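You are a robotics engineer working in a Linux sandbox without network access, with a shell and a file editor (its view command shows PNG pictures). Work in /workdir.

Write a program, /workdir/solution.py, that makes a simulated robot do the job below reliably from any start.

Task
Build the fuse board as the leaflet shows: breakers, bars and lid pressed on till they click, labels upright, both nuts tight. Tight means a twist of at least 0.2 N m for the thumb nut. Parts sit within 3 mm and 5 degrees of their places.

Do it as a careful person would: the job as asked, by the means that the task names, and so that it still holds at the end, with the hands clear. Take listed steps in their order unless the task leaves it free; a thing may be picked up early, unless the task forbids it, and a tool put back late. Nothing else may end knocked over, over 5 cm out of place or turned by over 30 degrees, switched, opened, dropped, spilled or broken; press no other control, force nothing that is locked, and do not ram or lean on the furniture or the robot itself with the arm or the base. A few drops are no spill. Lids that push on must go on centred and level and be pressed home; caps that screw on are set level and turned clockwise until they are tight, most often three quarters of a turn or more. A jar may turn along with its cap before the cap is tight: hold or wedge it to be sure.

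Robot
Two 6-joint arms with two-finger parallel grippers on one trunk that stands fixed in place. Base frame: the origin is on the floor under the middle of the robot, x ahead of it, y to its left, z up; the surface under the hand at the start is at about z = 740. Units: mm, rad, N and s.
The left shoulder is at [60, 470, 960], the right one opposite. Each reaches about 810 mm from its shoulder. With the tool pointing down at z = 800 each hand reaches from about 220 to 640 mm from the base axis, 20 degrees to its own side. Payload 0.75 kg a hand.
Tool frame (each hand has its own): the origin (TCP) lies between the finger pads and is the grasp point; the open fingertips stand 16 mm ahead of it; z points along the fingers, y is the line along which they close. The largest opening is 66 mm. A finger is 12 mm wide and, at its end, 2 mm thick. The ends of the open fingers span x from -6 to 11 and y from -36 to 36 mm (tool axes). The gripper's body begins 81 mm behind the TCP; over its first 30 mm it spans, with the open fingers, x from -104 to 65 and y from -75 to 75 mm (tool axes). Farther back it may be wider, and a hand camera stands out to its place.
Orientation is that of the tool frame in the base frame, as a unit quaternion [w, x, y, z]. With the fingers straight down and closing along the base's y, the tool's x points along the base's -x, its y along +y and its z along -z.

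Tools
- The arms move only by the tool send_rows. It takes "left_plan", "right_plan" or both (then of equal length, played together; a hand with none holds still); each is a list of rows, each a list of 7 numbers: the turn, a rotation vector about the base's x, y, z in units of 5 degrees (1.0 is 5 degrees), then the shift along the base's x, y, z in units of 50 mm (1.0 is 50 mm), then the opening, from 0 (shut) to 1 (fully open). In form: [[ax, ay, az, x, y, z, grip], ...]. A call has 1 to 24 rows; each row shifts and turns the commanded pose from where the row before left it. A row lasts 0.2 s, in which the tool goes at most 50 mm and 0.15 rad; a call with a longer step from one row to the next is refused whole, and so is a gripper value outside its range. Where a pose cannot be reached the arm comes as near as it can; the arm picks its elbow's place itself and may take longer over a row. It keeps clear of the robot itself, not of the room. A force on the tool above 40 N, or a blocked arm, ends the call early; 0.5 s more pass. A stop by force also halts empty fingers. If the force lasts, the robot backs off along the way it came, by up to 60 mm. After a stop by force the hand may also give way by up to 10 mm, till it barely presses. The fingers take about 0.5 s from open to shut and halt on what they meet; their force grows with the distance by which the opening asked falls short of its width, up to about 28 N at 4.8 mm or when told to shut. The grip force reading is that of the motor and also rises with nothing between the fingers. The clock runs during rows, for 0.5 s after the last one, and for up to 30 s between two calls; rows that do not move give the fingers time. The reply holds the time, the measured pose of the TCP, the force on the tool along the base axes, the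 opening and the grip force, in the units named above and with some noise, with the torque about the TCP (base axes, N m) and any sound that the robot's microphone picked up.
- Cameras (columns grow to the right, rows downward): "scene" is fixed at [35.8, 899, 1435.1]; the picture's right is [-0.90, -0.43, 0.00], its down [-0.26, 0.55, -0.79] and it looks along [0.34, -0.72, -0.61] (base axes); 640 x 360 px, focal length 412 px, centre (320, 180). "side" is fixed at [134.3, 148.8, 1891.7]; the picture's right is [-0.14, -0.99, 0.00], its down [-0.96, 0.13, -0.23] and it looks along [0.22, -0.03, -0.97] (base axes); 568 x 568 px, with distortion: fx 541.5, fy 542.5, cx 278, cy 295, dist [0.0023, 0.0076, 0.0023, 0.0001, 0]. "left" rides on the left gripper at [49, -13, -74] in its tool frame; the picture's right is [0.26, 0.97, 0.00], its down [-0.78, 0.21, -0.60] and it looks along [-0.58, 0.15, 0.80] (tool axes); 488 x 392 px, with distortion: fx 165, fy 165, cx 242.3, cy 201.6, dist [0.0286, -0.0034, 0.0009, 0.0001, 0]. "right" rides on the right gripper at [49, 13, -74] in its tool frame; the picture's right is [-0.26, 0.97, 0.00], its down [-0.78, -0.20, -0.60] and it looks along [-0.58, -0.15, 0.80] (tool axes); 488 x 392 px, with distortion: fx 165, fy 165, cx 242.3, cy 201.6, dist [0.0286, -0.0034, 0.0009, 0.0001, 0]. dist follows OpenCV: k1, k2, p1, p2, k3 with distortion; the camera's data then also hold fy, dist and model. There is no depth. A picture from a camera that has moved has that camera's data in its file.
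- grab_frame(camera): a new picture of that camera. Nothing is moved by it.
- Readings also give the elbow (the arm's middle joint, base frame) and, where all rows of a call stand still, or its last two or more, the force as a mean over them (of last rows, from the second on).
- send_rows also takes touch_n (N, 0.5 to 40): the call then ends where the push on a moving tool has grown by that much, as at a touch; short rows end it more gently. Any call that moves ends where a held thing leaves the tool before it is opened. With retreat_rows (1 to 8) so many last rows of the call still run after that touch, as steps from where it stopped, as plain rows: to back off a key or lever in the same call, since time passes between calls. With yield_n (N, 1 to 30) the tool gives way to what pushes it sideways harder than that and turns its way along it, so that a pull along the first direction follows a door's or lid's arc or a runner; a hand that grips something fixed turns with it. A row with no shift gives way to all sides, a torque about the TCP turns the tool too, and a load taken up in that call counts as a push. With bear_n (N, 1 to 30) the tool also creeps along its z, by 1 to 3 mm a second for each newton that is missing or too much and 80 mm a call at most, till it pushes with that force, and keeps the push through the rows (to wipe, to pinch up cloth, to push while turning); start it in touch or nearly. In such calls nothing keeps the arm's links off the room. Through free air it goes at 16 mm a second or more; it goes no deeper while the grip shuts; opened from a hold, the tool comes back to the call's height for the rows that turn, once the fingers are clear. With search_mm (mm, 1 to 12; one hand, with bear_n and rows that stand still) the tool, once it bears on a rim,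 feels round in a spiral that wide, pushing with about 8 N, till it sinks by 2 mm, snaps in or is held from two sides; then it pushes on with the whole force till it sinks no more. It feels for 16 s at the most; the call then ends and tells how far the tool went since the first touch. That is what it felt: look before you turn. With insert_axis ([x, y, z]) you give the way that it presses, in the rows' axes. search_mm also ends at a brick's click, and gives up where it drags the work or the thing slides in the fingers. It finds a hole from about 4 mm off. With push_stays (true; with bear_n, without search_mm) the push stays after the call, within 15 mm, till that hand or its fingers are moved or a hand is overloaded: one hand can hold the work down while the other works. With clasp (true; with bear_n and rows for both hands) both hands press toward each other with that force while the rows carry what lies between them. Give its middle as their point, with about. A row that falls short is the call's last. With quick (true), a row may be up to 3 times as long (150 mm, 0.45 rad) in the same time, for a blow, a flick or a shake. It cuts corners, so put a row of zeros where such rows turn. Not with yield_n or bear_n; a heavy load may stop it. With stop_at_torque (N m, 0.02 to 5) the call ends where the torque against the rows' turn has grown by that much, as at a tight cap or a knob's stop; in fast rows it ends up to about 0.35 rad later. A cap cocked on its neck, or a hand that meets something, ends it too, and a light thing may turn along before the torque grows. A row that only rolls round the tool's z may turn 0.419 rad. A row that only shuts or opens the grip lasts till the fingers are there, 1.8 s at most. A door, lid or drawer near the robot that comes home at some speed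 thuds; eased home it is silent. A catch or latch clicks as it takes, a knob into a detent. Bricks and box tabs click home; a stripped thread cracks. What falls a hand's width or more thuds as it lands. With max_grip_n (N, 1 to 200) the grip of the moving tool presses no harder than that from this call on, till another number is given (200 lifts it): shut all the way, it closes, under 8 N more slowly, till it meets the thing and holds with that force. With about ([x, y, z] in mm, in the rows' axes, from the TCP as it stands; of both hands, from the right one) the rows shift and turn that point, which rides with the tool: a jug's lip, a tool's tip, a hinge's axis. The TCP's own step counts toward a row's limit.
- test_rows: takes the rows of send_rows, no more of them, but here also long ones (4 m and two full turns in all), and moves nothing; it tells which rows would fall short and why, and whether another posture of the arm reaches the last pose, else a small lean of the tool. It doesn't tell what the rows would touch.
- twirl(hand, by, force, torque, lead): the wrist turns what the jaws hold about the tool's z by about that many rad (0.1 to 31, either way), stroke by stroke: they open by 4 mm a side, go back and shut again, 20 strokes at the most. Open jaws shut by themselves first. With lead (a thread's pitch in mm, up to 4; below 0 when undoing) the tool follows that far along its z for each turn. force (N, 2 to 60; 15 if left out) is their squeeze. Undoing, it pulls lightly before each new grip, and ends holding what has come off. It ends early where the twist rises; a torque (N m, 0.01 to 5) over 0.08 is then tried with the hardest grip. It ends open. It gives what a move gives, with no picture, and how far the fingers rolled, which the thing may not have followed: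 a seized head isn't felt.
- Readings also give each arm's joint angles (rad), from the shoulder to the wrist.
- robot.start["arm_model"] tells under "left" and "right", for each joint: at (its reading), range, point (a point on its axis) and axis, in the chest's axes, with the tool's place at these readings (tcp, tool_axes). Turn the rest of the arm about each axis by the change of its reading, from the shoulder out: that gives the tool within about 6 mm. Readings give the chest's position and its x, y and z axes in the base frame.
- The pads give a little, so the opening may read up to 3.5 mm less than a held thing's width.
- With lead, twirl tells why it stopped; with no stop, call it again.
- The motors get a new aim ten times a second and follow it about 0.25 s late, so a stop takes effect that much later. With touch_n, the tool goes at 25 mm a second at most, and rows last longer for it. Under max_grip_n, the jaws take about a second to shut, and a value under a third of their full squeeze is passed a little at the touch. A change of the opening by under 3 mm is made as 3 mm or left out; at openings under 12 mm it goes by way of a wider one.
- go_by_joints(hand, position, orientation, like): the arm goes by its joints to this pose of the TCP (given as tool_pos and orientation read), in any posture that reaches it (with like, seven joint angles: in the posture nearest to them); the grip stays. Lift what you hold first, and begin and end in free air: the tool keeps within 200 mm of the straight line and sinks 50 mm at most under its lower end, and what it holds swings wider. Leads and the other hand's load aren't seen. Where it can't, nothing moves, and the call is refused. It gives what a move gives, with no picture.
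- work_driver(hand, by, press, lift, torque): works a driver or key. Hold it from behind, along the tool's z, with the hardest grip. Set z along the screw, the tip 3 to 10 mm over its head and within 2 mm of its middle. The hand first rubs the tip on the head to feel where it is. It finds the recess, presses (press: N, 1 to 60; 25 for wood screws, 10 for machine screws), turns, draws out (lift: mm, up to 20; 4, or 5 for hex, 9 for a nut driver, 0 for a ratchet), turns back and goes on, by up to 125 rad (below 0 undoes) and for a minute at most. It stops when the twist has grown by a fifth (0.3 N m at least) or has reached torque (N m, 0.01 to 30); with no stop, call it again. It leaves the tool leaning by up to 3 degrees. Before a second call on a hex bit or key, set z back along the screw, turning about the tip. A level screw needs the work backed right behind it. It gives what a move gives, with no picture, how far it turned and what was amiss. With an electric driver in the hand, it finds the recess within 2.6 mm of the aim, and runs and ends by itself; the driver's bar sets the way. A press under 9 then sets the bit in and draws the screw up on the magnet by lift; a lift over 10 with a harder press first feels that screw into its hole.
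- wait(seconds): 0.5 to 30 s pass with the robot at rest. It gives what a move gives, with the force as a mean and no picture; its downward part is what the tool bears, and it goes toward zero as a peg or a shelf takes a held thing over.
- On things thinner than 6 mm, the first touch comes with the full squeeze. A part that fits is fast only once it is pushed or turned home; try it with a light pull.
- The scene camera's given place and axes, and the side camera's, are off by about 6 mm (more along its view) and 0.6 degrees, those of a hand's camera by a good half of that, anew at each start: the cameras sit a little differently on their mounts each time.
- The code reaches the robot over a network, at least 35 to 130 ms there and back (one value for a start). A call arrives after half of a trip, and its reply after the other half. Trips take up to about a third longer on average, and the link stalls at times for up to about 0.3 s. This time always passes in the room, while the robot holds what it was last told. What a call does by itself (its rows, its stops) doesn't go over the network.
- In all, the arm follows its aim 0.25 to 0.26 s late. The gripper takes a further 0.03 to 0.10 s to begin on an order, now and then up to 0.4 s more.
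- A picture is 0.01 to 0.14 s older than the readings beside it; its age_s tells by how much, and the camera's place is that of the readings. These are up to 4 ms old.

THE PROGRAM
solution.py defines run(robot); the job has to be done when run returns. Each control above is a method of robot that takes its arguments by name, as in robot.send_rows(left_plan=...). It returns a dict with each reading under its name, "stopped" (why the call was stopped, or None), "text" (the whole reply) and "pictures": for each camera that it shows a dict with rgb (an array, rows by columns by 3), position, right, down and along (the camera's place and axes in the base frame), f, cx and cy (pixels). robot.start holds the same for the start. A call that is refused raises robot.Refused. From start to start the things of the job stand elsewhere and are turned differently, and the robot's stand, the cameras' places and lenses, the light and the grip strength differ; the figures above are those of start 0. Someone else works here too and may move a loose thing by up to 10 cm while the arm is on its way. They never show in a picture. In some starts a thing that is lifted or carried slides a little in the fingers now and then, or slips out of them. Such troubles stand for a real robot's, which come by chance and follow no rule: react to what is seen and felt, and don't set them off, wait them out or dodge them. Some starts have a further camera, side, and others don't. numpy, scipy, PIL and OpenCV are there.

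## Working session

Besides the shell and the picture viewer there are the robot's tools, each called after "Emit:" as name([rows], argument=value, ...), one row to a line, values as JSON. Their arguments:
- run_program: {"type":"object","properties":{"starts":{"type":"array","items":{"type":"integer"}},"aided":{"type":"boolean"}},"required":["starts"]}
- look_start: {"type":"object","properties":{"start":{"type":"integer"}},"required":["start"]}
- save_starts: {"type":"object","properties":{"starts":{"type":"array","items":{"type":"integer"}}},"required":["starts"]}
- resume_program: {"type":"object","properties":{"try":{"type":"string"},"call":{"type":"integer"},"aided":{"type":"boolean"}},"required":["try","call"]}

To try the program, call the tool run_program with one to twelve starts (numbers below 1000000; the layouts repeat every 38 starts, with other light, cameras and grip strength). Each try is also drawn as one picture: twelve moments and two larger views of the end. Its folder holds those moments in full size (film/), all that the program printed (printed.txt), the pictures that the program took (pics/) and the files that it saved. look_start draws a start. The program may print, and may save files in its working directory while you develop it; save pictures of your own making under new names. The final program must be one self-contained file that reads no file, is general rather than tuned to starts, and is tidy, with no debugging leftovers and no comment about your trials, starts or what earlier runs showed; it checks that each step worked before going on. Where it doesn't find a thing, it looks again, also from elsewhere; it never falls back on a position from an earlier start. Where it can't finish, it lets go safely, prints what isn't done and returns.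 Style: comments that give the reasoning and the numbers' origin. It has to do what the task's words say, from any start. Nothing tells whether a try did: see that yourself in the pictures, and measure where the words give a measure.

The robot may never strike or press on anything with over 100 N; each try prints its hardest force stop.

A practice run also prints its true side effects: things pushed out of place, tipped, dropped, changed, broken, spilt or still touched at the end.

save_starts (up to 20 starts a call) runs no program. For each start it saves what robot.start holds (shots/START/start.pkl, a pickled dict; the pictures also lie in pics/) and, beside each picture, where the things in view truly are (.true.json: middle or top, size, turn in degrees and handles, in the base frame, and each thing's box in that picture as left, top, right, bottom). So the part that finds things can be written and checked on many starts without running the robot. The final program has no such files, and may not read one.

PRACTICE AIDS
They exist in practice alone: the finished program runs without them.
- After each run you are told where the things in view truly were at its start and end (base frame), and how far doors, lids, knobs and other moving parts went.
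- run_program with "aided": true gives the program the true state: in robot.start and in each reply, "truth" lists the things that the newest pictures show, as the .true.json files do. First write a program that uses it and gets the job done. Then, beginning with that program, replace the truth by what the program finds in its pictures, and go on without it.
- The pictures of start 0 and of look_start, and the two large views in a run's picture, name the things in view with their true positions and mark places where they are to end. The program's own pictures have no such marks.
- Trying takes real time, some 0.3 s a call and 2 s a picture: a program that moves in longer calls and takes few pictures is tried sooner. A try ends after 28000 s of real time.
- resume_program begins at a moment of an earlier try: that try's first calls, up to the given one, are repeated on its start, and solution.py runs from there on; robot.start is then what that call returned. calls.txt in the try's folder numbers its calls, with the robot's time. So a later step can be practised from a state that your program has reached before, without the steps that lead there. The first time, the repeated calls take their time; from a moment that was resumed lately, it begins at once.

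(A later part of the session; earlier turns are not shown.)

```bash
cd /workdir; sed -n '/== nut/,$p' runs/014_start14/out.txt | cut -c1-200 | grep -v "line err\|hold \[" | head -120
```

```text
  36 == nut t 64 wall 107 wait 75 pics 13
  36  pick nut left cost 10 at [-154.1 -123.1    9.3] tilt 1 w 25 pad [ 0.   0.  10.5] lean 30 > 30 to [  0.4 121.9  69.2] True
  38    look l fixed 0.67 hand [ 1.4 -0.5  0.1] nut 86/95 moved [0.1 0.2 0.2][ 0.  -0.   0.2] 
  41     holds 24.3 32.7
  44    look l fixed 0.60 hand [-1.2 -0.1 -0.2] nut 66/82 moved [-1.5 -0.4  1. ][0.5 0.  0. ]  part [-1.8 -0.6 37.5][ 0.3  0.1 -0.2]
  46    look l fixed 0.62 hand [-0.1 -0.1 -0. ] nut 66/80 moved [-0.2 -0.3 -0.7][ 0.7 -0.4 -0.1]  part [ 0.  -0.3 20.6][ 1.  -0.6 -0.3]
  49     press 5 F [-5.0, 2.1, 9.1] z 87.1  part [-0.2 -0.   6.7][-0.  -0.4 -0.1]
  52   inserted False
  53    look l fixed 0.62 hand [-0.2  0.2 -0.3] nut 85/98 moved [1.4 0.4 5.5][-0.5  2.3 -0.7] 
  55    look l fixed 0.69 hand [0.9 1.1 0.7] nut 50/70 moved [-0.3 -0.4 -5.4][-1.8  0.6  0.2] 
  55   lies_in True [ 0.9 -0.1  6.8][-2.3  2.6 -0.7]
  55   screw
  57    look l fixed 0.64 hand [-1.5 -1.3 -1.3] nut 74/94 moved [ 0.2 -0.4 -0.1][ 0.3 -0.1 -0. ] 
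  61     twist True 24 0.00 F [-20.4, 9.2, -5.1] 150 deg lean 15 err [ 0.3 -2.7  5. ] M [-0.1 -1.3  0.6] 24.3
  66     twist True 24 0.42 F [7.4, -4.7, 0.0] 150 deg lean 15 err [-0.8 -0.6 -0.2] M [ 1.4  0.3 -0.1] 24.3
  71     twist True 24 0.83 F [-22.9, 9.3, -5.6] 150 deg lean 15 err [-0.1 -2.   1.7] M [ 0.  -1.7  0.4] 24.3
  76     twist True 24 1.25 F [-16.5, 6.4, -4.8] 150 deg lean 15 err [-0.6 -1.8 -0.7] M [-0.6 -2.6  0.8] 24.3
  81     twist True 24 1.67 F [-19.2, 8.8, -4.9] 150 deg lean 15 err [ 0.3 -2.2 -1.4] M [-3.  -1.3  0.5] 24.3
  85    look l fixed 0.65 hand [-0.4  0.1 -0.1] nut 76/96 moved [-0.4  0.   0.9][0.  0.  0.1] 
  89     twist True 24 2.08 F [-14.8, 5.2, -4.8] 150 deg lean 15 err [-0.8 -0.6 -5.5] M [ 0.5 -2.2  0.5] 24.3
  94     twist True 24 2.50 F [3.1, -0.7, 4.0] 150 deg lean 15 err [ 0.  -2.9 -0.1] M [ 1.3  3.  -0.6] 24.3
  99     twist True 24 2.92 F [0.9, 0.7, -1.2] 150 deg lean 15 err [-0.9 -2.6  1.6] M [-0.3  4.5 -0.4] 24.3
 104     twist True 24 3.33 F [-19.8, 8.2, -4.4] 150 deg lean 15 err [-0.2 -1.9  0. ] M [-0.7 -2.   0.6] 24.3
 109     twist True 24 3.75 F [-20.6, 9.2, -5.2] 150 deg lean 15 err [ 0.6 -1.1 -0.4] M [-2.  -1.1  0.6] 24.3
 113     sync l [-0.1  0.3 -2.3]
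 114    look l fixed 0.64 hand [-0.8 -0.3 -0.1] nut 79/93 moved [-0.4 -0.2  0.3][-0.1  0.1  0.1] 
 118     twist True 24 4.17 F [-2.1, 1.4, -3.8] 150 deg lean 15 err [-2.2 -2.3 -1. ] M [ 0.9 -0.9  0.5] 24.3
 123     twist True 24 4.58 F [-21.0, 7.6, -5.9] 150 deg lean 15 err [-1.1 -2.1  1.7] M [-0.1 -2.8  0.5] 24.3
 128     twist True 24 5.00 F [21.9, -9.6, 3.0] 150 deg lean 15 err [-1.6 -1.1  1. ] M [ 2.8  2.7 -0.5] 24.3
 133     twist True 24 5.42 F [15.6, -7.7, -0.5] 150 deg lean 15 err [-2.4 -2.5  0.6] M [ 2.  -1.4  0.6] 24.3
 138     twist True 24 5.83 F [0.1, -1.8, -2.7] 150 deg lean 15 err [-1.5 -0.3 -0.1] M [ 0.  -4.7  1.4] 24.3
 142     sync l [-0.6  0.3 -3.1]
 143    look l fixed 0.68 hand [ 0.2  0.1 -0. ] nut 76/94 moved [-0.7  0.5  0.5][ 0. -0.  0.] 
 146    >> ['stopped in row 14 (left hand): the held thing left the tool; the commanded pose is now the measured one']
 148 !! nut: the left arm fell short: stopped in row 14 (left hand): the held thing left the tool; the commanded pose is now the measured one
 148   recover
 148   screw
 150     sync l [-1.3  0.8 -3.7]
 152     register 3 True 0.71 [-6.8 -2.2  0. ][-0.   0.   0.6] [ 0.6 -0.1 -0. ][-0.   0.  -0.1]
 152    look l fixed 0.72 hand [-8.7  4.2  0.3] nut 73/89 moved [ 0.9 -0.3  0.5][ 0.   0.  -0.1] 
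 152 !! nut: the left arm can not reach there
 152   recover
 152   screw
 154    look l fixed 0.64 hand [ 0.8 -0.2 -0.1] nut 79/98 moved [ 0.2 -0.4  0.2][-0.   0.  -0.2] 
 157    >> ['stopped in row 6 (left hand): the torque grew by the amount asked; the commanded pose is now the measured one']
 157     twist False 24 6.25 F [-15.6, 10.6, -2.9] 140 deg lean 22 err [-9.1 -4.8 -0.3] M [-0.5 -0.3 -1.7] 24.3
 161     sync l [-2.9  0.1 -4.7]
 163    look l fixed 0.65 hand [ 0.1 -0.4 -0.3] nut 78/98 moved [-0.6  0.6  0. ][ 0.  0. -0.] 
 166    >> ['stopped in row 16 (left hand): the held thing left the tool; the commanded pose is now the measured one']
 168 !! nut: the left arm fell short: stopped in row 16 (left hand): the held thing left the tool; the commanded pose is now the measured one
 168   recover
 168   screw
 170     sync l [-1.6  0.5 -2. ]
 172     register 3 True 0.68 [-6.1 -4.  -0. ][-0.   0.   0.8] [ 0.  -0.3 -0. ][-0.   0.   0.2]
 172    look l fixed 0.68 hand [-8.5  4.2  0.1] nut 76/93 moved [-0.6 -0.5  0.1][-0.  -0.   0.2] 
 175    >> ['stopped in row 22 (left hand): the held thing left the tool; the commanded pose is now the measured one']
 177 !! nut: the left arm fell short: stopped in row 22 (left hand): the held thing left the tool; the commanded pose is now the measured one
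 177   recover
 177   screw
 179     sync l [ -5.3   3.2 -13.6]
 181    look l fixed 0.62 hand [-2.1  1.9  0.9] nut 77/98 moved [ 1.1 -0.8  0.3][-0.  -0.  -0.1] 
 184    >> ['stopped in row 19 (left hand): the held thing left the tool; the commanded pose is now the measured one']
 186 !! nut: the left arm fell short: stopped in row 19 (left hand): the held thing left the tool; the commanded pose is now the measured one
 186   recover
 186   screw
 188     sync l [ -6.1   3.  -11.5]
 190    look l fixed 0.64 hand [-1.7  1.7 -0.1] nut 80/99 moved [ 0.5 -0.7  0. ][-0. -0. -0.] 
 193    >> ['stopped in row 4 (left hand): the torque grew by the amount asked; the commanded pose is now the measured one']
 193     twist False 24 6.32 F [-18.4, 13.8, -3.8] 125 deg lean 22 err [-4.1 -4.7  1.3] M [-1.4 -1.8 -4. ] 24.3
 197     sync l [-1.9 -1.7 -2. ]
 199     sync l [ -4.1   2.5 -11.3]
 200    look l fixed 0.68 hand [ 0.  -0.5 -0.7] nut 76/97 moved [-1.1  0.3  0.1][-0.   0.   0.1] 
 203    >> ['stopped in row 21 (left hand): the held thing left the tool; the commanded pose is now the measured one']
 205 !! nut: the left arm fell short: stopped in row 21 (left hand): the held thing left the tool; the commanded pose is now the measured one
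 205   recover
 205   screw
 205 !! nut: the left arm can not reach there
 205   recover
 205 !! SKIPPED nut
 205   recover
 205 == nut t 409 wall 775 wait 731 pics 29
 205  pick nut right cost 11 at [  12.8 -415.3    1.6] tilt 10 w 25 pad [ 0.   0.  10.5] lean 32 > 22 to [   0.3 -122.4   69.2] True
 205 !! nut: the left arm can not reach there
 205   recover
 205  pick nut right cost 12 at [  12.8 -415.3    1.6] tilt 10 w 25 pad [ 0.   0.  10.5] lean 47 > 37 to [   0.3 -122.4   69.2] True
 205 !! nut: the left arm can not reach there
 205   recover
 205  pick nut right cost 14 at [  12.8 -415.3    1.6] tilt 10 w 25 pad [ 0.   0.  10.5] lean 13 > 22 to [   0.3 -122.4   69.2] True
 205 !! nut: the left arm can not reach there
 205   recover
 205  pick nut right cost 14 at [  12.8 -415.3    1.6] tilt 10 w 25 pad [ 0.   0.  10.5] lean 32 > 22 to [   0.3 -122.4   69.2] True
 205 !! nut: the left arm can not reach there
 205   recover
 205  pick nut right cost 15 at [  12.8 -415.3    1.6] tilt 10 w 25 pad [ 0.   0.  10.5] lean 47 > 37 to [   0.3 -122.4   69.2] True
 205 !! nut: the left arm can not reach there
 205   recover
 205  pick nut right cost 17 at [  12.8 -415.3    1.6] tilt 10 w 25 pad [ 0.   0.  10.5] lean 47 > 37 to [   0.3 -122.4   69.2] True
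 205 !! nut: the left arm can not reach there
 205   recover
 205  pick nut right cost 17 at [  12.8 -415.3    1.6] tilt 10 w 25 pad [ 0.   0.  10.5] lean 13 > 22 to [   0.3 -122.4   69.2] True
 205 !! nut: the left arm can not reach there
 205   recover
 205 !! SKIPPED nut
 205   recover
 205 == lid t 409 wall 775 wait 731 pics 29
 205   seek
 205 !! No lid is to be seen.
 205 !! Not done: lid
 205 !! end t 409 wall 776 wait 731 pics 29
```

```bash
cd /workdir; sed -n '/== nut/,$p' runs/014_start37/out.txt | cut -c1-200 | grep -v "line err\|hold \[" | head -150
```

```text
  59 == nut t 92 wall 153 wait 118 pics 20
  59  pick nut left cost 9 at [-198.6 -100.6    9. ] tilt 1 w 25 pad [ 0.   0.  10.5] lean 8 > 8 to [ -0.7 122.9  69.5] True
  61    look l fixed 0.71 hand [-1.4 -0.2 -0.8] nut 77/90 moved [0.4 0.2 0.1][-0.  -0.2  0.5] 
  64     holds 24.4 30.7
  66    look l fixed 0.63 hand [1.4 0.7 0.4] nut 59/77 moved [ 1.3 -0.  -0.4][-1.8  0.1 -0. ]  part [ 0.8 -0.2 32.5][-1.9  0.1  0.2]
  68    look l fixed 0.64 hand [-0.2 -0.1 -0.4] nut 57/75 moved [-0.2 -0.1 -0.1][-0.9 -0.1 -0. ]  part [-1.3  2.  21.1][-2.6  0.2  0.2]
  72     press 5 F [10.5, -6.5, 15.4] z 88.6  part [ 1.1 -0.8  6.3][ 0.4 -0.4  0. ]
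  75   inserted False
  76    look l fixed 0.65 hand [-0.1  0.1  0.1] nut 82/92 moved [-0.3  0.5  0.4][-3.9  0.  -0.2] 
  76   lies_in True [ 0.7 -0.4  6.9][-3.5 -0.4 -0.1]
  76   screw
  78    look l fixed 0.66 hand [ 0.3 -1.4 -0.3] nut 86/99 moved [ 0.7 -0.2  0.2][ 0.3  0.1 -0.1] 
  82     twist True 44 0.00 F [6.2, -3.0, 0.7] 275 deg lean 0 err [-0.2 -1.1 -1.9] M [ 0.  -1.7  0. ] 24.9
  87     twist True 44 0.76 F [-6.0, 1.8, -0.3] 275 deg lean 0 err [-0.2 -0.7  0.9] M [-1.6 -3.8 -0.4] 24.8
  92     twist True 44 1.53 F [-6.2, 1.3, -5.7] 275 deg lean 0 err [-1.3 -0.4 -0.4] M [ 1.  -2.   0.2] 24.4
  96    look l fixed 0.67 hand [-0.  -0.5  0.1] nut 85/101 moved [-0.8  0.2  0.7][ 0.2 -0.   0.1] 
 100     twist True 44 2.29 F [1.2, 0.3, -2.1] 275 deg lean 0 err [ 0.5 -0.9  0.9] M [-0.8 -0.9 -0.2] 24.1
 105     twist True 44 3.06 F [-2.7, 1.3, -6.5] 275 deg lean 0 err [-1.8 -2.  -2.3] M [-0.1 -1.  -0.1] 24.4
 110     twist True 44 3.82 F [13.7, -5.3, 2.4] 275 deg lean 0 err [ 0.2 -1.4  1.2] M [1.5 4.6 0.1] 24.4
 114    look l fixed 0.67 hand [-0.1  0.  -0.2] nut 82/98 moved [ 0.6 -0.   0.1][ 0.2  0.  -0.1] 
 118     twist True 44 4.58 F [-3.2, 0.5, -0.9] 275 deg lean 0 err [-0.2 -1.1  0.5] M [-1.4 -3.5 -0.4] 24.8
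 123     twist True 24 5.35 F [-11.6, 3.6, -6.7] 165 deg lean 0 err [-0.4 -2.3 -0.2] M [-0.1 -3.2  0.3] 24.9
 128     twist True 24 5.81 F [1.6, -0.4, -4.1] 165 deg lean 0 err [-2.6  1.4 -1.1] M [-0.4 -4.5 -0.2] 24.1
 132    >> ['stopped in row 3 (left hand): the torque grew by the amount asked; the commanded pose is now the measured one']
 132     twist False 24 6.26 F [-9.1, 4.4, 0.8] 165 deg lean 0 err [ 0.5 -0.9  1.6] M [-0.6 -4.  -2.6] 24.3
 136     sync l [-0.3  0.2  0.4]
 138    look l fixed 0.66 hand [ 0.   0.4 -0.1] nut 83/99 moved [-0.2  0.3  0.4][ 0.1  0.  -0.1] 
 141    >> ['stopped in row 22 (left hand): the torque grew by the amount asked; the commanded pose is now the measured one']
 141     twist False 24 6.29 F [-8.9, 3.3, -0.9] 165 deg lean 0 err [-5.8  4.5  0.2] M [-0.3 -3.8 -2.4] 20.6
 145     sync l [-0.3 -0.   0.4]
 147    look l fixed 0.65 hand [-0.9  0.2 -0.1] nut 84/101 moved [ 0.6 -0.4  0.3][ 0.1  0.  -0.1] 
 150    >> ['stopped in row 9 (left hand): the torque grew by the amount asked; the commanded pose is now the measured one']
 150     twist False 24 6.72 F [7.2, -1.6, 2.7] 165 deg lean 0 err [ 1.3  1.9 -0.5] M [ 0.7  3.4 -1.1] 24.6
 154     sync l [0.9 1.1 0.5]
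 156    look l fixed 0.66 hand [-0.   0.2  0.1] nut 82/101 moved [-0.9 -0.2  0.2][0.1 0.  0.1] 
 159    >> ['stopped in row 5 (left hand): the torque grew by the amount asked; the commanded pose is now the measured one']
 159     twist False 24 6.87 F [-7.6, 3.1, -2.1] 165 deg lean 0 err [ 0.1  1.5 -0.6] M [-1.1 -3.2 -2.7] 24.4
 161 == nut t 284 wall 493 wait 451 pics 30
 161  pick nut right cost 19 at [ -25.  -416.1    0. ] tilt 0 w 25 pad [ 0.   0.  10.5] lean 8 > 8 to [-193.3 -237.7    0. ] False
 163     sync l [0.1 0.1 0.1]
 166    look r fixed 0.60 hand [2.5 0.8 1.7] nut 78/89 moved [-2.7 -0.6  0.2][-0.2  0.2 -1.5] 
 170     holds 24.4 31.2
 170   put
 172    look r fixed 0.61 hand [-0.5 -1.  -1.3] nut 66/79 moved [-0.7 -1.  -1.1][-1.8 -0.9 -0.2] 
 176  pick nut left cost 9 at [-196.5 -235.6    8.2] tilt 0 w 25 pad [ 0.   0.  10.5] lean 8 > 8 to [  -1.8 -121.6   69.4] True
 178     sync r [ 0.4 -2.3  0.1]
 180    look l fixed 0.56 hand [-1.4 -0.1 -0.9] nut 80/95 moved [-0.5  0.6  0.3][ 0.3 -0.1 -0.4] 
 184     holds 24.4 30.6
 187    look l fixed 0.64 hand [0.1 0.5 0.6] nut 60/74 moved [0.8 0.2 1.3][-0.1  0.6 -0.1]  part [ 1.1  1.9 35. ][ 0.3  0.7 -0.1]
 189    look l fixed 0.67 hand [-0.1 -0.  -0.2] nut 61/73 moved [ 0.1 -0.1  0.2][0.  0.4 0.1]  part [ 2.   0.3 22.8][0.2 1.  0. ]
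 193     press 5 F [14.1, -13.5, 13.7] z 88.1  part [0.4 0.2 6.6][0.1 0.9 0.3]
 196   inserted False
 197    look l fixed 0.66 hand [-0.3 -0.2  0.1] nut 91/97 moved [ 0.1 -0.3 -0.1][-0.7  1.4  0. ] 
 197   lies_in True [0.3 0.  7. ][-0.6  2.6  0.4]
 197   screw
 199    look l fixed 0.72 hand [-0.7  0.  -0.4] nut 76/94 moved [ 0.4 -0.4  0.6][0.1 0.1 0.1] 
 203     twist True 24 0.00 F [1.3, -0.1, 0.2] 140 deg lean 22 err [1.1 1.2 0.4] M [-0.5  0.8 -0.6] 24.9
 208     twist True 24 0.39 F [-15.4, 9.8, -4.0] 140 deg lean 22 err [0.5 0.5 0.7] M [-2.6 -2.4  0.8] 24.4
 213     twist True 24 0.78 F [-21.2, 13.4, -5.5] 140 deg lean 22 err [ 0.6  0.5 -0.2] M [-3.6 -3.   1. ] 24.4
 218     twist True 24 1.17 F [22.7, -16.2, 3.0] 140 deg lean 22 err [ 0.6  0.6 -0.1] M [ 2.6  3.2 -0.8] 24.9
 223     twist True 24 1.56 F [-21.3, 14.0, -5.1] 140 deg lean 22 err [0.6 0.8 1.9] M [-3.  -2.4  1. ] 24.4
 227    look l fixed 0.73 hand [-0.2  0.1  0. ] nut 78/94 moved [-0.   0.4  0.3][-0.1 -0.   0. ] 
 231     twist True 24 1.94 F [12.3, -8.0, 0.2] 140 deg lean 22 err [-0.1  0.9 -2.4] M [ 1.4  3.5 -1.1] 24.8
 236     twist True 24 2.33 F [10.8, -7.5, 0.1] 140 deg lean 22 err [0.4 0.6 0.3] M [ 1.1  2.2 -1.2] 24.9
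 241     twist True 24 2.72 F [-26.2, 17.3, -5.6] 140 deg lean 22 err [1.6 0.3 2.8] M [-3.1 -3.5  1.2] 24.3
 246     twist True 24 3.11 F [-17.0, 10.8, -6.2] 140 deg lean 22 err [0.9 1.  0. ] M [-3.5 -3.7  1.4] 24.8
 251     twist True 24 3.50 F [-18.9, 12.5, -3.9] 140 deg lean 22 err [0.3 0.5 0.9] M [-3.5 -3.3  1.4] 24.9
 255    look l fixed 0.73 hand [-0.2  0.3  0. ] nut 83/97 moved [-0.5  0.1  0.5][-0.1 -0.  -0.1] 
 259     twist True 24 3.89 F [-15.0, 9.9, -4.6] 140 deg lean 22 err [0.9 1.1 1.4] M [-3.  -3.1  0.9] 24.3
 264     twist True 24 4.28 F [-16.1, 10.6, -5.2] 140 deg lean 22 err [ 0.7  0.9 -1.7] M [-2.9 -1.6  1. ] 24.8
 269     twist True 24 4.67 F [-23.0, 15.0, -5.6] 140 deg lean 22 err [0.7 0.6 1. ] M [-3.5 -2.6  0.9] 24.9
 274     twist True 24 5.06 F [-6.5, 4.1, -2.2] 140 deg lean 22 err [0.7 0.3 0.2] M [-1.2 -1.5  0.1] 24.3
 279     twist True 24 5.44 F [13.8, -7.8, -0.3] 140 deg lean 22 err [0.5 0.7 0.3] M [ 0.1  0.5 -0.1] 24.8
 283    look l fixed 0.73 hand [-0.3 -0.2  0. ] nut 81/97 moved [-0.2  0.4  0.6][-0.1 -0.   0. ] 
 287     twist True 24 5.83 F [20.2, -12.3, 3.4] 140 deg lean 22 err [2.7 5.  1.1] M [ 2.1  0.4 -1. ] 23.8
 291    >> ['stopped in row 4 (left hand): the torque grew by the amount asked; the commanded pose is now the measured one']
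 291     twist False 24 6.22 F [-17.6, 19.2, -3.7] 140 deg lean 22 err [-4.8 -5.3  3. ] M [-1.2 -1.7 -2.8] 24.6
 295     sync l [-3.   2.7 -8.8]
 297    look l fixed 0.72 hand [0.2 0.3 0.2] nut 79/94 moved [ 0.1 -0.1  0.2][-0. -0.  0.] 
 300    >> ['stopped in row 12 (left hand): the held thing left the tool; the commanded pose is now the measured one']
 302 !! nut: the left arm fell short: stopped in row 12 (left hand): the held thing left the tool; the commanded pose is now the measured one
 302   recover
 302   screw
 304     sync l [-1.9  1.9 -4.5]
 306     register 4 True 0.74 [-7.4  5.6  0. ][0. 0. 0.] [ 0.7 -0.1 -0. ][0.  0.  0.2]
 306    look l fixed 0.74 hand [-6.7  5.3 -0.3] nut 69/84 moved [ 1.6 -0.2 -0. ][-0.   0.1 -0.1] 
 309    >> ['stopped in row 17 (left hand): the held thing left the tool; the commanded pose is now the measured one']
 311 !! nut: the left arm fell short: stopped in row 17 (left hand): the held thing left the tool; the commanded pose is now the measured one
 311   recover
 311   screw
 313     sync l [-2.1  1.6 -4.5]
 315     register 4 True 0.75 [-9.3 10.7 -0. ][-0.  -0.  -0.4] [ 0.4  0.1 -0. ][-0.  0. -0.]
 315    look l fixed 0.74 hand [-9.2  6.8 -0.1] nut 67/81 moved [-0.1 -0.1  0. ][ 0.  -0.   0.1] 
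 315 !! nut: the left arm can not reach there
 315   recover
 315   screw
 317    look l fixed 0.72 hand [-0.3 -0.  -0.2] nut 82/96 moved [-0.1  0.  -0.1][-0.   0.   0.1] 
 320    >> ['stopped in row 5 (left hand): the torque grew by the amount asked; the commanded pose is now the measured one']
 320     twist False 24 6.22 F [-12.1, 11.9, -2.3] 110 deg lean 22 err [-8.8 -2.1 -2.2] M [-1.3  0.4 -1.4] 24.3
 324     sync l [ -4.2   2.6 -12.2]
 326    look l fixed 0.70 hand [-0.  -0.2  0.3] nut 76/95 moved [-0.5  0.8  0. ][-0.   0.  -0.1] 
 329    >> ['stopped in row 19 (left hand): the held thing left the tool; the commanded pose is now the measured one']
 331 !! nut: the left arm fell short: stopped in row 19 (left hand): the held thing left the tool; the commanded pose is now the measured one
 331   recover
 331   screw
 333     sync l [ -3.8   2.3 -10.2]
 335    look l fixed 0.69 hand [-1.4  2.2  0.2] nut 83/97 moved [ 0.4 -0.7  0.1][ 0.  -0.   0.1] 
 338    >> ['stopped in row 3 (left hand): the torque grew by the amount asked; the commanded pose is now the measured one']
 338     twist False 24 6.28 F [-16.5, 20.1, -3.7] 125 deg lean 30 err [-8.6 -6.6  1.4] M [-1.8 -2.4 -3.1] 24.3
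 342     sync l [-2.1  0.9 -5.3]
 344    look l fixed 0.67 hand [-0.2  0.2 -0.2] nut 76/93 moved [ 0.1  0.1 -0.2][-0. -0.  0.] 
 349     twist True 24 6.29 F [-17.3, 9.9, -3.3] 125 deg lean 30 err [ 2.4  7.5 -0.1] M [-2.6 -2.9  1.7] 23.8
 355     twist True 24 6.64 F [-10.0, 5.5, -0.9] 125 deg lean 30 err [-1.2 -1.9 -0.5] M [-3.5 -3.4  1.7] 24.4
 359    >> ['stopped in row 4 (left hand): the torque grew by the amount asked; the commanded pose is now the measured one']
 359     twist False 24 6.99 F [-14.5, 17.7, -1.5] 125 deg lean 30 err [-7.8 -4.8  1.1] M [-0.9 -1.2 -2.8] 24.6
 361 == lid t 672 wall 1248 wait 1194 pics 47
 361  pick lid left cost 9 at [-145.6  390.3   11.2] tilt 0 w 57 pad [ 0.  0. 14.] lean 15 > 15 to [-0.6  0.1 64.5] True
 363     sync l [-1.3  1.1 -2.7]
 365    look l fixed 0.58 hand [ 2.1 -2.5 -0.8] lid 47/62 moved [-0.2 -1.5  0.2][-0.  -0.  -0.9] 
 369     holds 56.9 30.6
 371    look l fixed 0.76 hand [2.5 1.4 0.9] lid 57/69 moved [2.7 0.7 1.1][ 1.1 -0.   0.7]  part [ 0.9  0.9 33.7][1.2 0.3 0.7]
 373    look l fixed 0.75 hand [ 0.2  0.3 -0. ] lid 66/78 moved [0.2 0.  0.1][0.1 0.1 0.1]  part [-0.5  0.2 13.8][ 0.1  0.2 -0.1]
 376     press 12 F [0.7, 0.7, 11.6] z 91.8  part [ 0.9 -0.3  5.6][-0.4 -0.   0.4]
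 377     press 20 F [19.3, -6.6, 21.3] z 91.4  part [0.  0.  5.2][-0.5  0.1  0.8]
 378    >> ['heard: snap']
 378     press 27 F [6.6, -3.3, 20.5] z 86.4  part [-1.5  1.4  0.2][-0.1  0.3  0.4]
 381   inserted True
 382 !! The fuse board is built.
 382 !! end t 704 wall 1293 wait 1237 pics 50
```

```bash
cd /workdir; cat runs/014_start8/out.txt | cut -c1-230 | head -150
```

```text
   1     sync l [-0.1 -0.5  0.1]
   2     sync r [-0.4  0.1  0.1]
  20   seek
  23    look r fixed 0.63 hand [-0.5  0.5  0.1]  
  23     take grommet False [-253.4  100.7   -1.7] 25/93 gain 1357/734 [0. 0. 0.][0. 0. 0.]
  23     take grommet False [-251.2  102.     3.2] 4/81 gain 1119/547 [0. 0. 0.][0. 0. 0.]
  23     take grommet False [-250.1  104.9    6.3] 14/68 gain 786/540 [0. 0. 0.][0. 0. 0.]
  23     take grommet False [ 163.1 -150.7   -1.7] 13/73 gain 378/629 [0. 0. 0.][0. 0. 0.]
  23     take grommet False [-253.6  100.7   -1.7] 26/93 gain 1349/729 [0. 0. 0.][0. 0. 0.]
  23     take grommet False [-253.6  100.3   -1.7] 26/93 gain 1302/721 [0. 0. 0.][0. 0. 0.]
  23     take grommet False [-252.7  101.5    3.2] 4/82 gain 1150/545 [0. 0. 0.][0. 0. 0.]
  23     take grommet False [-254.5   98.6    3.2] 17/83 gain 928/539 [0. 0. 0.][0. 0. 0.]
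  23     take grommet False [-251.6  102.1    6.3] 11/68 gain 790/467 [0. 0. 0.][0. 0. 0.]
  23     take grommet False [-249.8  105.     6.3] 15/68 gain 781/541 [0. 0. 0.][0. 0. 0.]
  23     take grommet False [-253.6  100.7   -1.7] 27/93 gain 1345/720 [0. 0. 0.][0. 0. 0.]
  23     take grommet False [-252.4  101.3    3.2] 5/82 gain 1149/543 [0. 0. 0.][0. 0. 0.]
  23     take grommet False [-250.   102.9    6.3] 10/82 gain 912/484 [0. 0. 0.][0. 0. 0.]
  25    look r fixed 0.70 hand [ 0.5 -1.5  0. ]  
  25     take grommet False [-254.6  101.1   -1.7] 27/55 gain 630/405 [0. 0. 0.][0. 0. 0.]
  25     take grommet False [-251.1  102.     3.2] 14/65 gain 402/414 [0. 0. 0.][0. 0. 0.]
  25     take grommet False [-253.4  100.4   -1.7] 24/55 gain 548/438 [0. 0. 0.][0. 0. 0.]
  25     take grommet False [-251.1  101.6    3.2] 15/63 gain 395/432 [0. 0. 0.][0. 0. 0.]
  25     take grommet True [-253.9  101.2   -1.6] 26/53 gain 589/423 [-0.8  1.4  0.1][-0.1 -0.1 -9.3]
  25 base [-579.2    3.2 -747.2] grommet [-222, 245, 12] t2 | grommet [-222, 326, 11] t0 | grommet [-254, 101, -2] t90 | neutral [-196, -5, 7] t90 | earth [-40, -419, 1] t99 | main [127, -334, 14] t98 | trip [-71, -204, 18] t90 | 
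  25 == cover t 56 wall 90 wait 56 pics 10
  25  pick cover left cost 11 at [ -0.1 314.1  25.1] tilt 1 w 8 pad [54.8  0.  43. ] lean 29 > 30 to [ 0.3 -0.2 30.1] True
  28    look l fixed 0.55 hand [ 1.3 -0.9  1.5] cover 52/350 moved [ 3.1 -3.8 -0.1][-0.1 -0.   0.6] 
  28     take cover False [  3.1 310.3  25. ] 53/345 gain 19832/17989 [0. 0. 0.][0. 0. 0.]
  28     take cover True [ 28.9 290.   28.1] 154/234 gain 46557/13507 [ 0.4 -0.4  0.4][-0.3  1.7 -0.7]
  28 !! cover: the cover is not where it was
  28   recover
  28  pick cover left cost 14 at [ 28.9 290.   28.1] tilt 0 w 8 pad [54.8  0.  43. ] lean 30 > 30 to [ 0.3 -0.3 30.1] True
  30    look l fixed 0.66 hand [-1.1  0.4 -3.5] cover 210/292 moved [-1.5 -0.  -2.4][ 0.  -0.1  0. ] 
  31     line err [-0.1 -0.8 -0.5] 
  32     line err [ 0.2 -0.5  1.5] 
  33     holds 9.4 32.9
  35     sync l [-0.1 -0.1 -0.1]
  36    look l fixed 0.75 hand [-0.2  0.3 -0.7] cover 63/113 moved [-0.1  0.3 -0.6][ 0.2  0.3 -0.1]  part [ 0.6 -0.6 53. ][-0.1 -0.1  0.1]
  36     hold [-0.1  0.2 -0.3][ 0.3  0.1 -0.1] refused [ 2.8  0.3 -2.1][ 0.3  0.  -0.2] 
  37     line err [-1.  -2.4  3. ]  part [-0.9 -2.8 26.3][-0.4 -0.2 -0.3]
  38    look l fixed 0.65 hand [-0.1 -0.9  0.1] cover 63/114 moved [ 0.3 -1.2  0.7][-2.9 -0.8 -0.1]  part [-0.6 -4.  27. ][-3.3 -1.1 -0.3]
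  38     hold [ 0.7  0.  -0.2][-0.6 -2.9  0.4] refused [ 5.3  0.2 -2.8][-0.5 -3.6  0.2] 
  38 !! cover: the left arm can not reach there
  38   recover
  44     line err [ 0.1 -0.8  3.7] 
  47     line err [-1.7  1.5 -9. ] 
  49    look l fixed 0.59 hand [1.1 0.2 0.5] cover 252/429 moved [-0.8  2.8 -4.5][ 3.3  1.4 -0.1] 
  51    look l fixed 0.66 hand [-0.9 -0.2 -0.1] cover 33/291 moved [-0.1 -0.1 -1.7][ 0.2 -0.3  0. ] 
  51   lies_in False [-2.2 -2.3 16.8][ -0.1  -0.2 179.4]
  51  pick cover right cost 11 at [-2.1 -2.7 68.7] tilt 0 w 8 pad [54.8  0.  43. ] lean 30 > 30 to [ 0.1 -0.3 30.2] True
  54    look r fixed 0.58 hand [ 1.   0.5 -0.2] cover 106/298 moved [ 3.   0.5 -0.4][-0.1 -0.1  0.5] 
  54     take cover False [ 0.9 -2.2 68.4] 106/290 gain 26431/18893 [0. 0. 0.][0. 0. 0.]
  54     take cover False [ 90.1 150.8  41.3] 1/160 gain 29922/13229 [0. 0. 0.][0. 0. 0.]
  54     take cover False [28.3 72.6 30.6] 12/361 gain 34389/21889 [0. 0. 0.][0. 0. 0.]
  54     take cover False [ 92.3 148.   36.4] 2/166 gain 29686/13274 [0. 0. 0.][0. 0. 0.]
  54     take cover False [26.9 73.5 30.6] 9/338 gain 34080/21875 [0. 0. 0.][0. 0. 0.]
  54     take cover False [26.9 73.1 31.1] 11/362 gain 35167/21943 [0. 0. 0.][0. 0. 0.]
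  54     take cover False [ 80.4 140.3  51.4] 7/167 gain 28664/13519 [0. 0. 0.][0. 0. 0.]
  55     line err [-0.2  0.5  0. ] 
  56     line err [1.2 0.8 2.7] 
  57     line err [1.3 0.8 1.4] 
  58     holds 9.6 33.3
  60     sync r [-0.1 -0.  -0.4]
  61    look r fixed 0.63 hand [ 0.  -0.3 -0.1] cover 116/203 moved [ 0.5 -2.9 -0.8][-0.5 -1.  -0.3]  part [-0.1 -4.1 36.9][-0.9 -0.5 -0.3]
  61     hold [-2.6  0.1  0.4][-1.  -0.4 -0.2] refused [10.6  0.3  8.3][-0.9 -0.3 -0.1] 
  62     line err [ 1.3 -3.4 -1.7]  part [ 1.3 -4.2 21.1][-0.3  0.2 -0.6]
  63    look r fixed 0.58 hand [-0.   0.1 -0.1] cover 99/188 moved [-0.   0.3 -0. ][-0.  -0.2 -0. ]  part [ 1.3 -3.9 21.1][-0.3 -0.1 -0.6]
  63     hold [ 0.1 -0.1  0.2][-0.2 -0.  -0.1] refused [ 3.6 -0.7  5.9][0.5 2.  1.2] 
  64     line err [ 1.5 -3.   0.5]  part [ 1.3 -3.5 18.2][-0.1  0.4 -0.4]
  65     line err [ 1.1 -2.2 -3.7]  part [ 1.2 -1.8 12.4][ 0.3 -0.   0.2]
  66     line err [ 2.7 -1.3  9.2]  part [ 2.8 -1.3 12.4][ 0.3 -0.1 -0.2]
  67     line err [ 0.8 -3.1 -4.3]  part [-0.4 -3.5 18.2][-0.6  0.5 -0.7]
  68    look r fixed 0.55 hand [-0.2 -0.3 -0.1] cover 88/179 moved [-0.1 -0.4  0.3][ 0.6 -0.2 -0.4]  part [-0.4 -3.9 18.5][-0.1  0.3 -1. ]
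  68     hold [ 0.1  0.1 -0.2][-0.4  0.6  0.2] refused [4.3 0.1 5.6][1.1 2.8 2.1] 
  69     line err [ 1.6 -2.8  1.2]  part [ 0.4 -3.2 18.8][-0.2  0.5 -0.9]
  70     line err [ 3.2 -2.2  0.9]  part [ 2.5 -2.2 17.2][ 0.2 -0.2 -0.7]
  71     line err [ 3.8 -1.2 10.2]  part [ 3.2 -0.7 13.8][ 0.4 -0.6 -0.3]
  72     line err [ 4.2 -3.6 -2.4]  part [ 2.4 -3.6 20.7][-0.4 -0.1 -0.8]
  73    look r fixed 0.56 hand [-0.1  0.2 -0.3] cover 88/192 moved [-0.7 -0.9 -1.3][ 0.1  0.8 -0.3]  part [ 1.8 -4.7 19.3][-0.3  0.7 -1. ]
  73     hold [-0.8 -0.2 -0.2][0.5 0.1 0.7] refused [11.2  2.   8.9][5.4 0.4 3.6] 
  74     line err [ 3.7 -4.5  1.3]  part [ 1.6 -4.6 18.9][-0.1  0.4 -1.1]
  75     line err [ 3.9 -3.9 -1.2]  part [ 2.  -3.7 14.9][-0.  -0.1 -0.8]
  76     line err [ 3.7 -2.8  8.6]  part [ 1.9 -1.8 11.9][ 0.3 -0.3 -0.2]
  77     line err [ 3.1 -3.8  0.2]  part [ 1.6 -4.1 23. ][-0.5  0.1 -0.6]
  78    look r fixed 0.60 hand [ 0.2 -0.4  0. ] cover 89/184 moved [ 0.3 -1.3  0.3][ 0.2 -0.2 -0.2]  part [ 2.  -5.5 23.3][-0.3 -0.1 -0.7]
  78     hold [-0.7 -0.1 -0.5][-0.2  0.2 -0.1] refused [10.1  1.9  8.3][4.3 1.1 2.8] 
  79     line err [ 5.  -4.5  1. ]  part [ 3.6 -5.3 19.1][-0.3 -0.1 -1.2]
  80     line err [ 5.4 -4.2  1.9]  part [ 4.  -4.6 17.9][-0.1  0.  -0.9]
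  81     line err [ 5.7 -3.1 10.1]  part [ 4.6 -2.8 13.6][ 0.3 -0.4 -0.5]
  82     line err [ 4.7 -6.8 -3.9]  part [ 3.7 -5.6 18.9][-0.6  0.1 -0.7]
  83    look r fixed 0.59 hand [0.  0.1 0. ] cover 86/178 moved [ 0.1 -0.5  0.1][ 0.3 -0.1  0. ]  part [ 3.6 -6.2 19. ][-0.3  0.  -0.6]
  83     hold [-0.7 -0.  -0.4][-0.   0.3 -0.1] refused [3.5 0.9 6. ][3.4 3.1 3. ] 
  84     line err [ 5.7 -6.6  1.1]  part [ 4.7 -5.8 18.9][-0.3  0.2 -1.3]
  85     line err [ 7.5 -5.7  2.4]  part [ 6.6 -4.7 18.5][-0.  -0.1 -1.3]
  86     line err [ 4.9 -4.5  4.2]  part [ 4.1 -2.1  7.6][ 0.5 -0.4 -0.1]
  87     line err [ 2.6 -7.  -4.9]  part [-0.2 -6.5 17.6][-0.5  0.6 -0.6]
  88    look r fixed 0.54 hand [-0.1  0.1  0. ] cover 86/182 moved [ 0.2 -0.4  0.6][ 0.6 -0.5 -0.1]  part [-0.1 -7.  18.2][ 0.1  0.1 -0.8]
  88     hold [-0.5  0.1 -0.5][-0.4  0.7 -0.1] refused [4.  0.1 5.5][1.1 3.5 1.9] 
  89     line err [ 4.2 -6.3  0.9]  part [ 1.3 -6.5 18.3][-0.5  0.7 -1.3]
  90     line err [ 3.6 -6.2  1.3]  part [ 0.9 -6.1 17. ][-0.2  0.4 -1.1]
  91     line err [ 4.3 -4.1  8.2]  part [ 1.9 -2.9 11.4][ 0.3 -0.2 -0.3]
  92     line err [ 2.9 -5.8 -4.4]  part [ 2.1 -6.  18.2][-0.4  0.5 -1. ]
  93    look r fixed 0.57 hand [-0.3 -0.5 -0. ] cover 81/174 moved [-0.3 -1.1  0. ][ 0.5 -0.2 -0.5]  part [ 1.8 -7.1 18.2][ 0.2  0.3 -1.4]
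  93     hold [-0.4 -0.1 -0.2][-0.4  0.5  0.3] refused [9.4 1.5 8.3][3.9 1.9 3.2] 
  93 !! cover: the cover has turned in the fingers
  93   recover
  99     line err [-0.5  1.7  7.2] 
 102     line err [ -2.8  -0.6 -10.4] 
 104    look r fixed 0.53 hand [ 0.7  1.  -0. ] cover 198/383 moved [-0.6 -4.7  9.3][-0.6  7.5 -0.8] 
 106     register 2 True 0.46 [ -3.1 -31.7   0. ][ 0.  -0.   0.2] [ 0.2  0.4 -0. ][ 0.  -0.  -0.5]
 106     register 1 False 0.38 [0. 0. 0.][0. 0. 0.] [0. 0. 0.][0. 0. 0.]
 106    look r fixed 0.33 hand [-0.1  0.  -0.2] cover 104/326 moved [-0.1 -0.5 -4. ][0.1 0.5 0.1] 
 106   lies_in False [  0.6 -10.   12.2][ 12.   -0.2 177.9]
 106  pick cover right cost 15 at [ 0.5 -9.7 64.2] tilt 8 w 8 pad [54.8  0.  43. ] lean 38 > 38 to [-0.2  0.3 30.2] True
 108    look r fixed 0.51 hand [ 0.1 -0.3 -0. ] cover 110/300 moved [-1.5  0.5  1.8][ 0.  -0.  -0.3] 
 108     take cover False [-1.  -9.2 66. ] 103/291 gain 26735/19573 [0. 0. 0.][0. 0. 0.]
 108     take cover False [28.3 80.4 34.5] 9/378 gain 30581/20002 [0. 0. 0.][0. 0. 0.]
 108     take cover False [22.8 12.8 59.6] 6/229 gain 23201/18094 [0. 0. 0.][0. 0. 0.]
 108     take cover False [-0.9  0.6 72.1] 40/260 gain 29944/18690 [0. 0. 0.][0. 0. 0.]
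 108     take cover False [28.1 78.4 32.3] 9/375 gain 29157/19605 [0. 0. 0.][0. 0. 0.]
 108     take cover False [ 47.6 179.7  28.8] 9/193 gain 28571/14917 [0. 0. 0.][0. 0. 0.]
 108     take cover False [27.6 79.4 33. ] 7/374 gain 29901/19742 [0. 0. 0.][0. 0. 0.]
 109     line err [-0.2  1.1 -0.2] 
 110     line err [-0.5 -0.3 -2.9] 
 111     line err [-0.9  0.2 -1.2] 
 112     holds 9.9 32.7
 114    look r fixed 0.59 hand [-0.1  0.5  0.8] cover 112/191 moved [0.2 1.7 0.5][-2.5 -0.6 -0.3]  part [-0.5  3.6 43.6][-2.5 -0.7 -0. ]
 114     hold [1.2 0.2 2.1][-0.6 -2.5  0.1] refused [1.9 1.1 5.5][ 3.  -2.3  3. ] 
 115     line err [-4.   4.9  3.7]  part [-4.1  5.9 27. ][ 0.3 -0.2  0.8]
 116    look r fixed 0.56 hand [ 0.1  0.  -0.2] cover 83/193 moved [ 0.1  0.3 -0.5][-1.1 -0.  -1.4]  part [-4.   6.2 26.5][-0.8 -0.2 -0.6]
 116     hold [12.8  0.1 12.2][ 0.3 -4.6  0.2] WIDE part [-4.2 21.8 25.4][-4.3  0.2  0.8] 
 117     line err [-11.   15.7  10.7]  part [-11.6  18.2  30.4][ 1.  -1.3  2.2]
 118     line err [-12.8  15.8   8.5]  part [-13.4  18.5  26.2][ 0.9 -1.3  2.4]
 119     line err [-12.7  17.1  14.8]  part [-13.5  20.2  19.7][ 1.5 -1.3  2.6]
 120     line err [-14.9  16.6   2.2]  part [-14.1  18.   26. ][ 1.  -0.3  2.6]
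 121    look r fixed 0.58 hand [-0.2  1.1  0.7] cover 74/223 moved [-0.6  1.5  0.7][-0.4 -0.2  0.9]  part [-15.1  19.9  26.7][ 0.5 -0.4  3.4]
 121     hold [ 0.6  0.1 -0.4][ 2.3 -5.3 -1.7] WIDE part [-15.8  20.5  25.3][-4.3 -0.2  5.4] 
 122     line err [-13.3  17.8  12.1]  part [-12.2  19.5  32.1][ 1.3 -1.4  2.8]
 123     line err [-15.9  18.1   8.3]  part [-14.9  19.8  26. ][ 1.  -1.3  2.9]
 124     line err [-13.   20.4  17.1]  part [-11.8  22.3  22.7][ 1.4 -1.9  3. ]
 125     line err [-15.6  15.5   3.9]  part [-15.7  17.2  27.6][ 0.6 -0.5  2.6]
 126    look r fixed 0.58 hand [0.  0.3 0.7] cover 40/273 moved [-0.5  0.7  0.7][-0.2  0.5  0.7]  part [-16.5  18.2  28.4][0.3 0.  3.2]
 126     hold [0.  0.1 0.3][ 3.4 -4.7 -1.8] WIDE part [-17.6  20.   25.6][-4.1  0.4  6.3] 
 127     line err [-13.1  17.1  11.6]  part [-13.   19.2  31.5][ 0.8 -1.6  3. ]
 128     line err [-14.2  17.3   9.6]  part [-14.   19.3  27.6][ 1.1 -1.5  2.6]
 129     line err [-13.8  19.4  13.7]  part [-13.7  21.9  19.2][ 1.1 -2.   3.1]
 130     line err [-16.5  17.    3.7]  part [-16.   17.5  27.7][ 0.3 -0.9  2.7]
 131    look r fixed 0.62 hand [0.2 0.3 0.4] cover 76/304 moved [-0.7  1.   0.5][0.5 0.3 1.3]  part [-16.8  18.6  28.2][ 0.8 -0.5  3.9]
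 131     hold [ 1.  -0.2  1.2][ 3.1 -4.6 -1.2] WIDE part [-17.7  20.9  25.5][-4.3  0.3  5.9] 
 132     line err [-15.9  18.5  10.2]  part [-15.5  19.7  30.4][ 0.7 -1.9  3.2]
```

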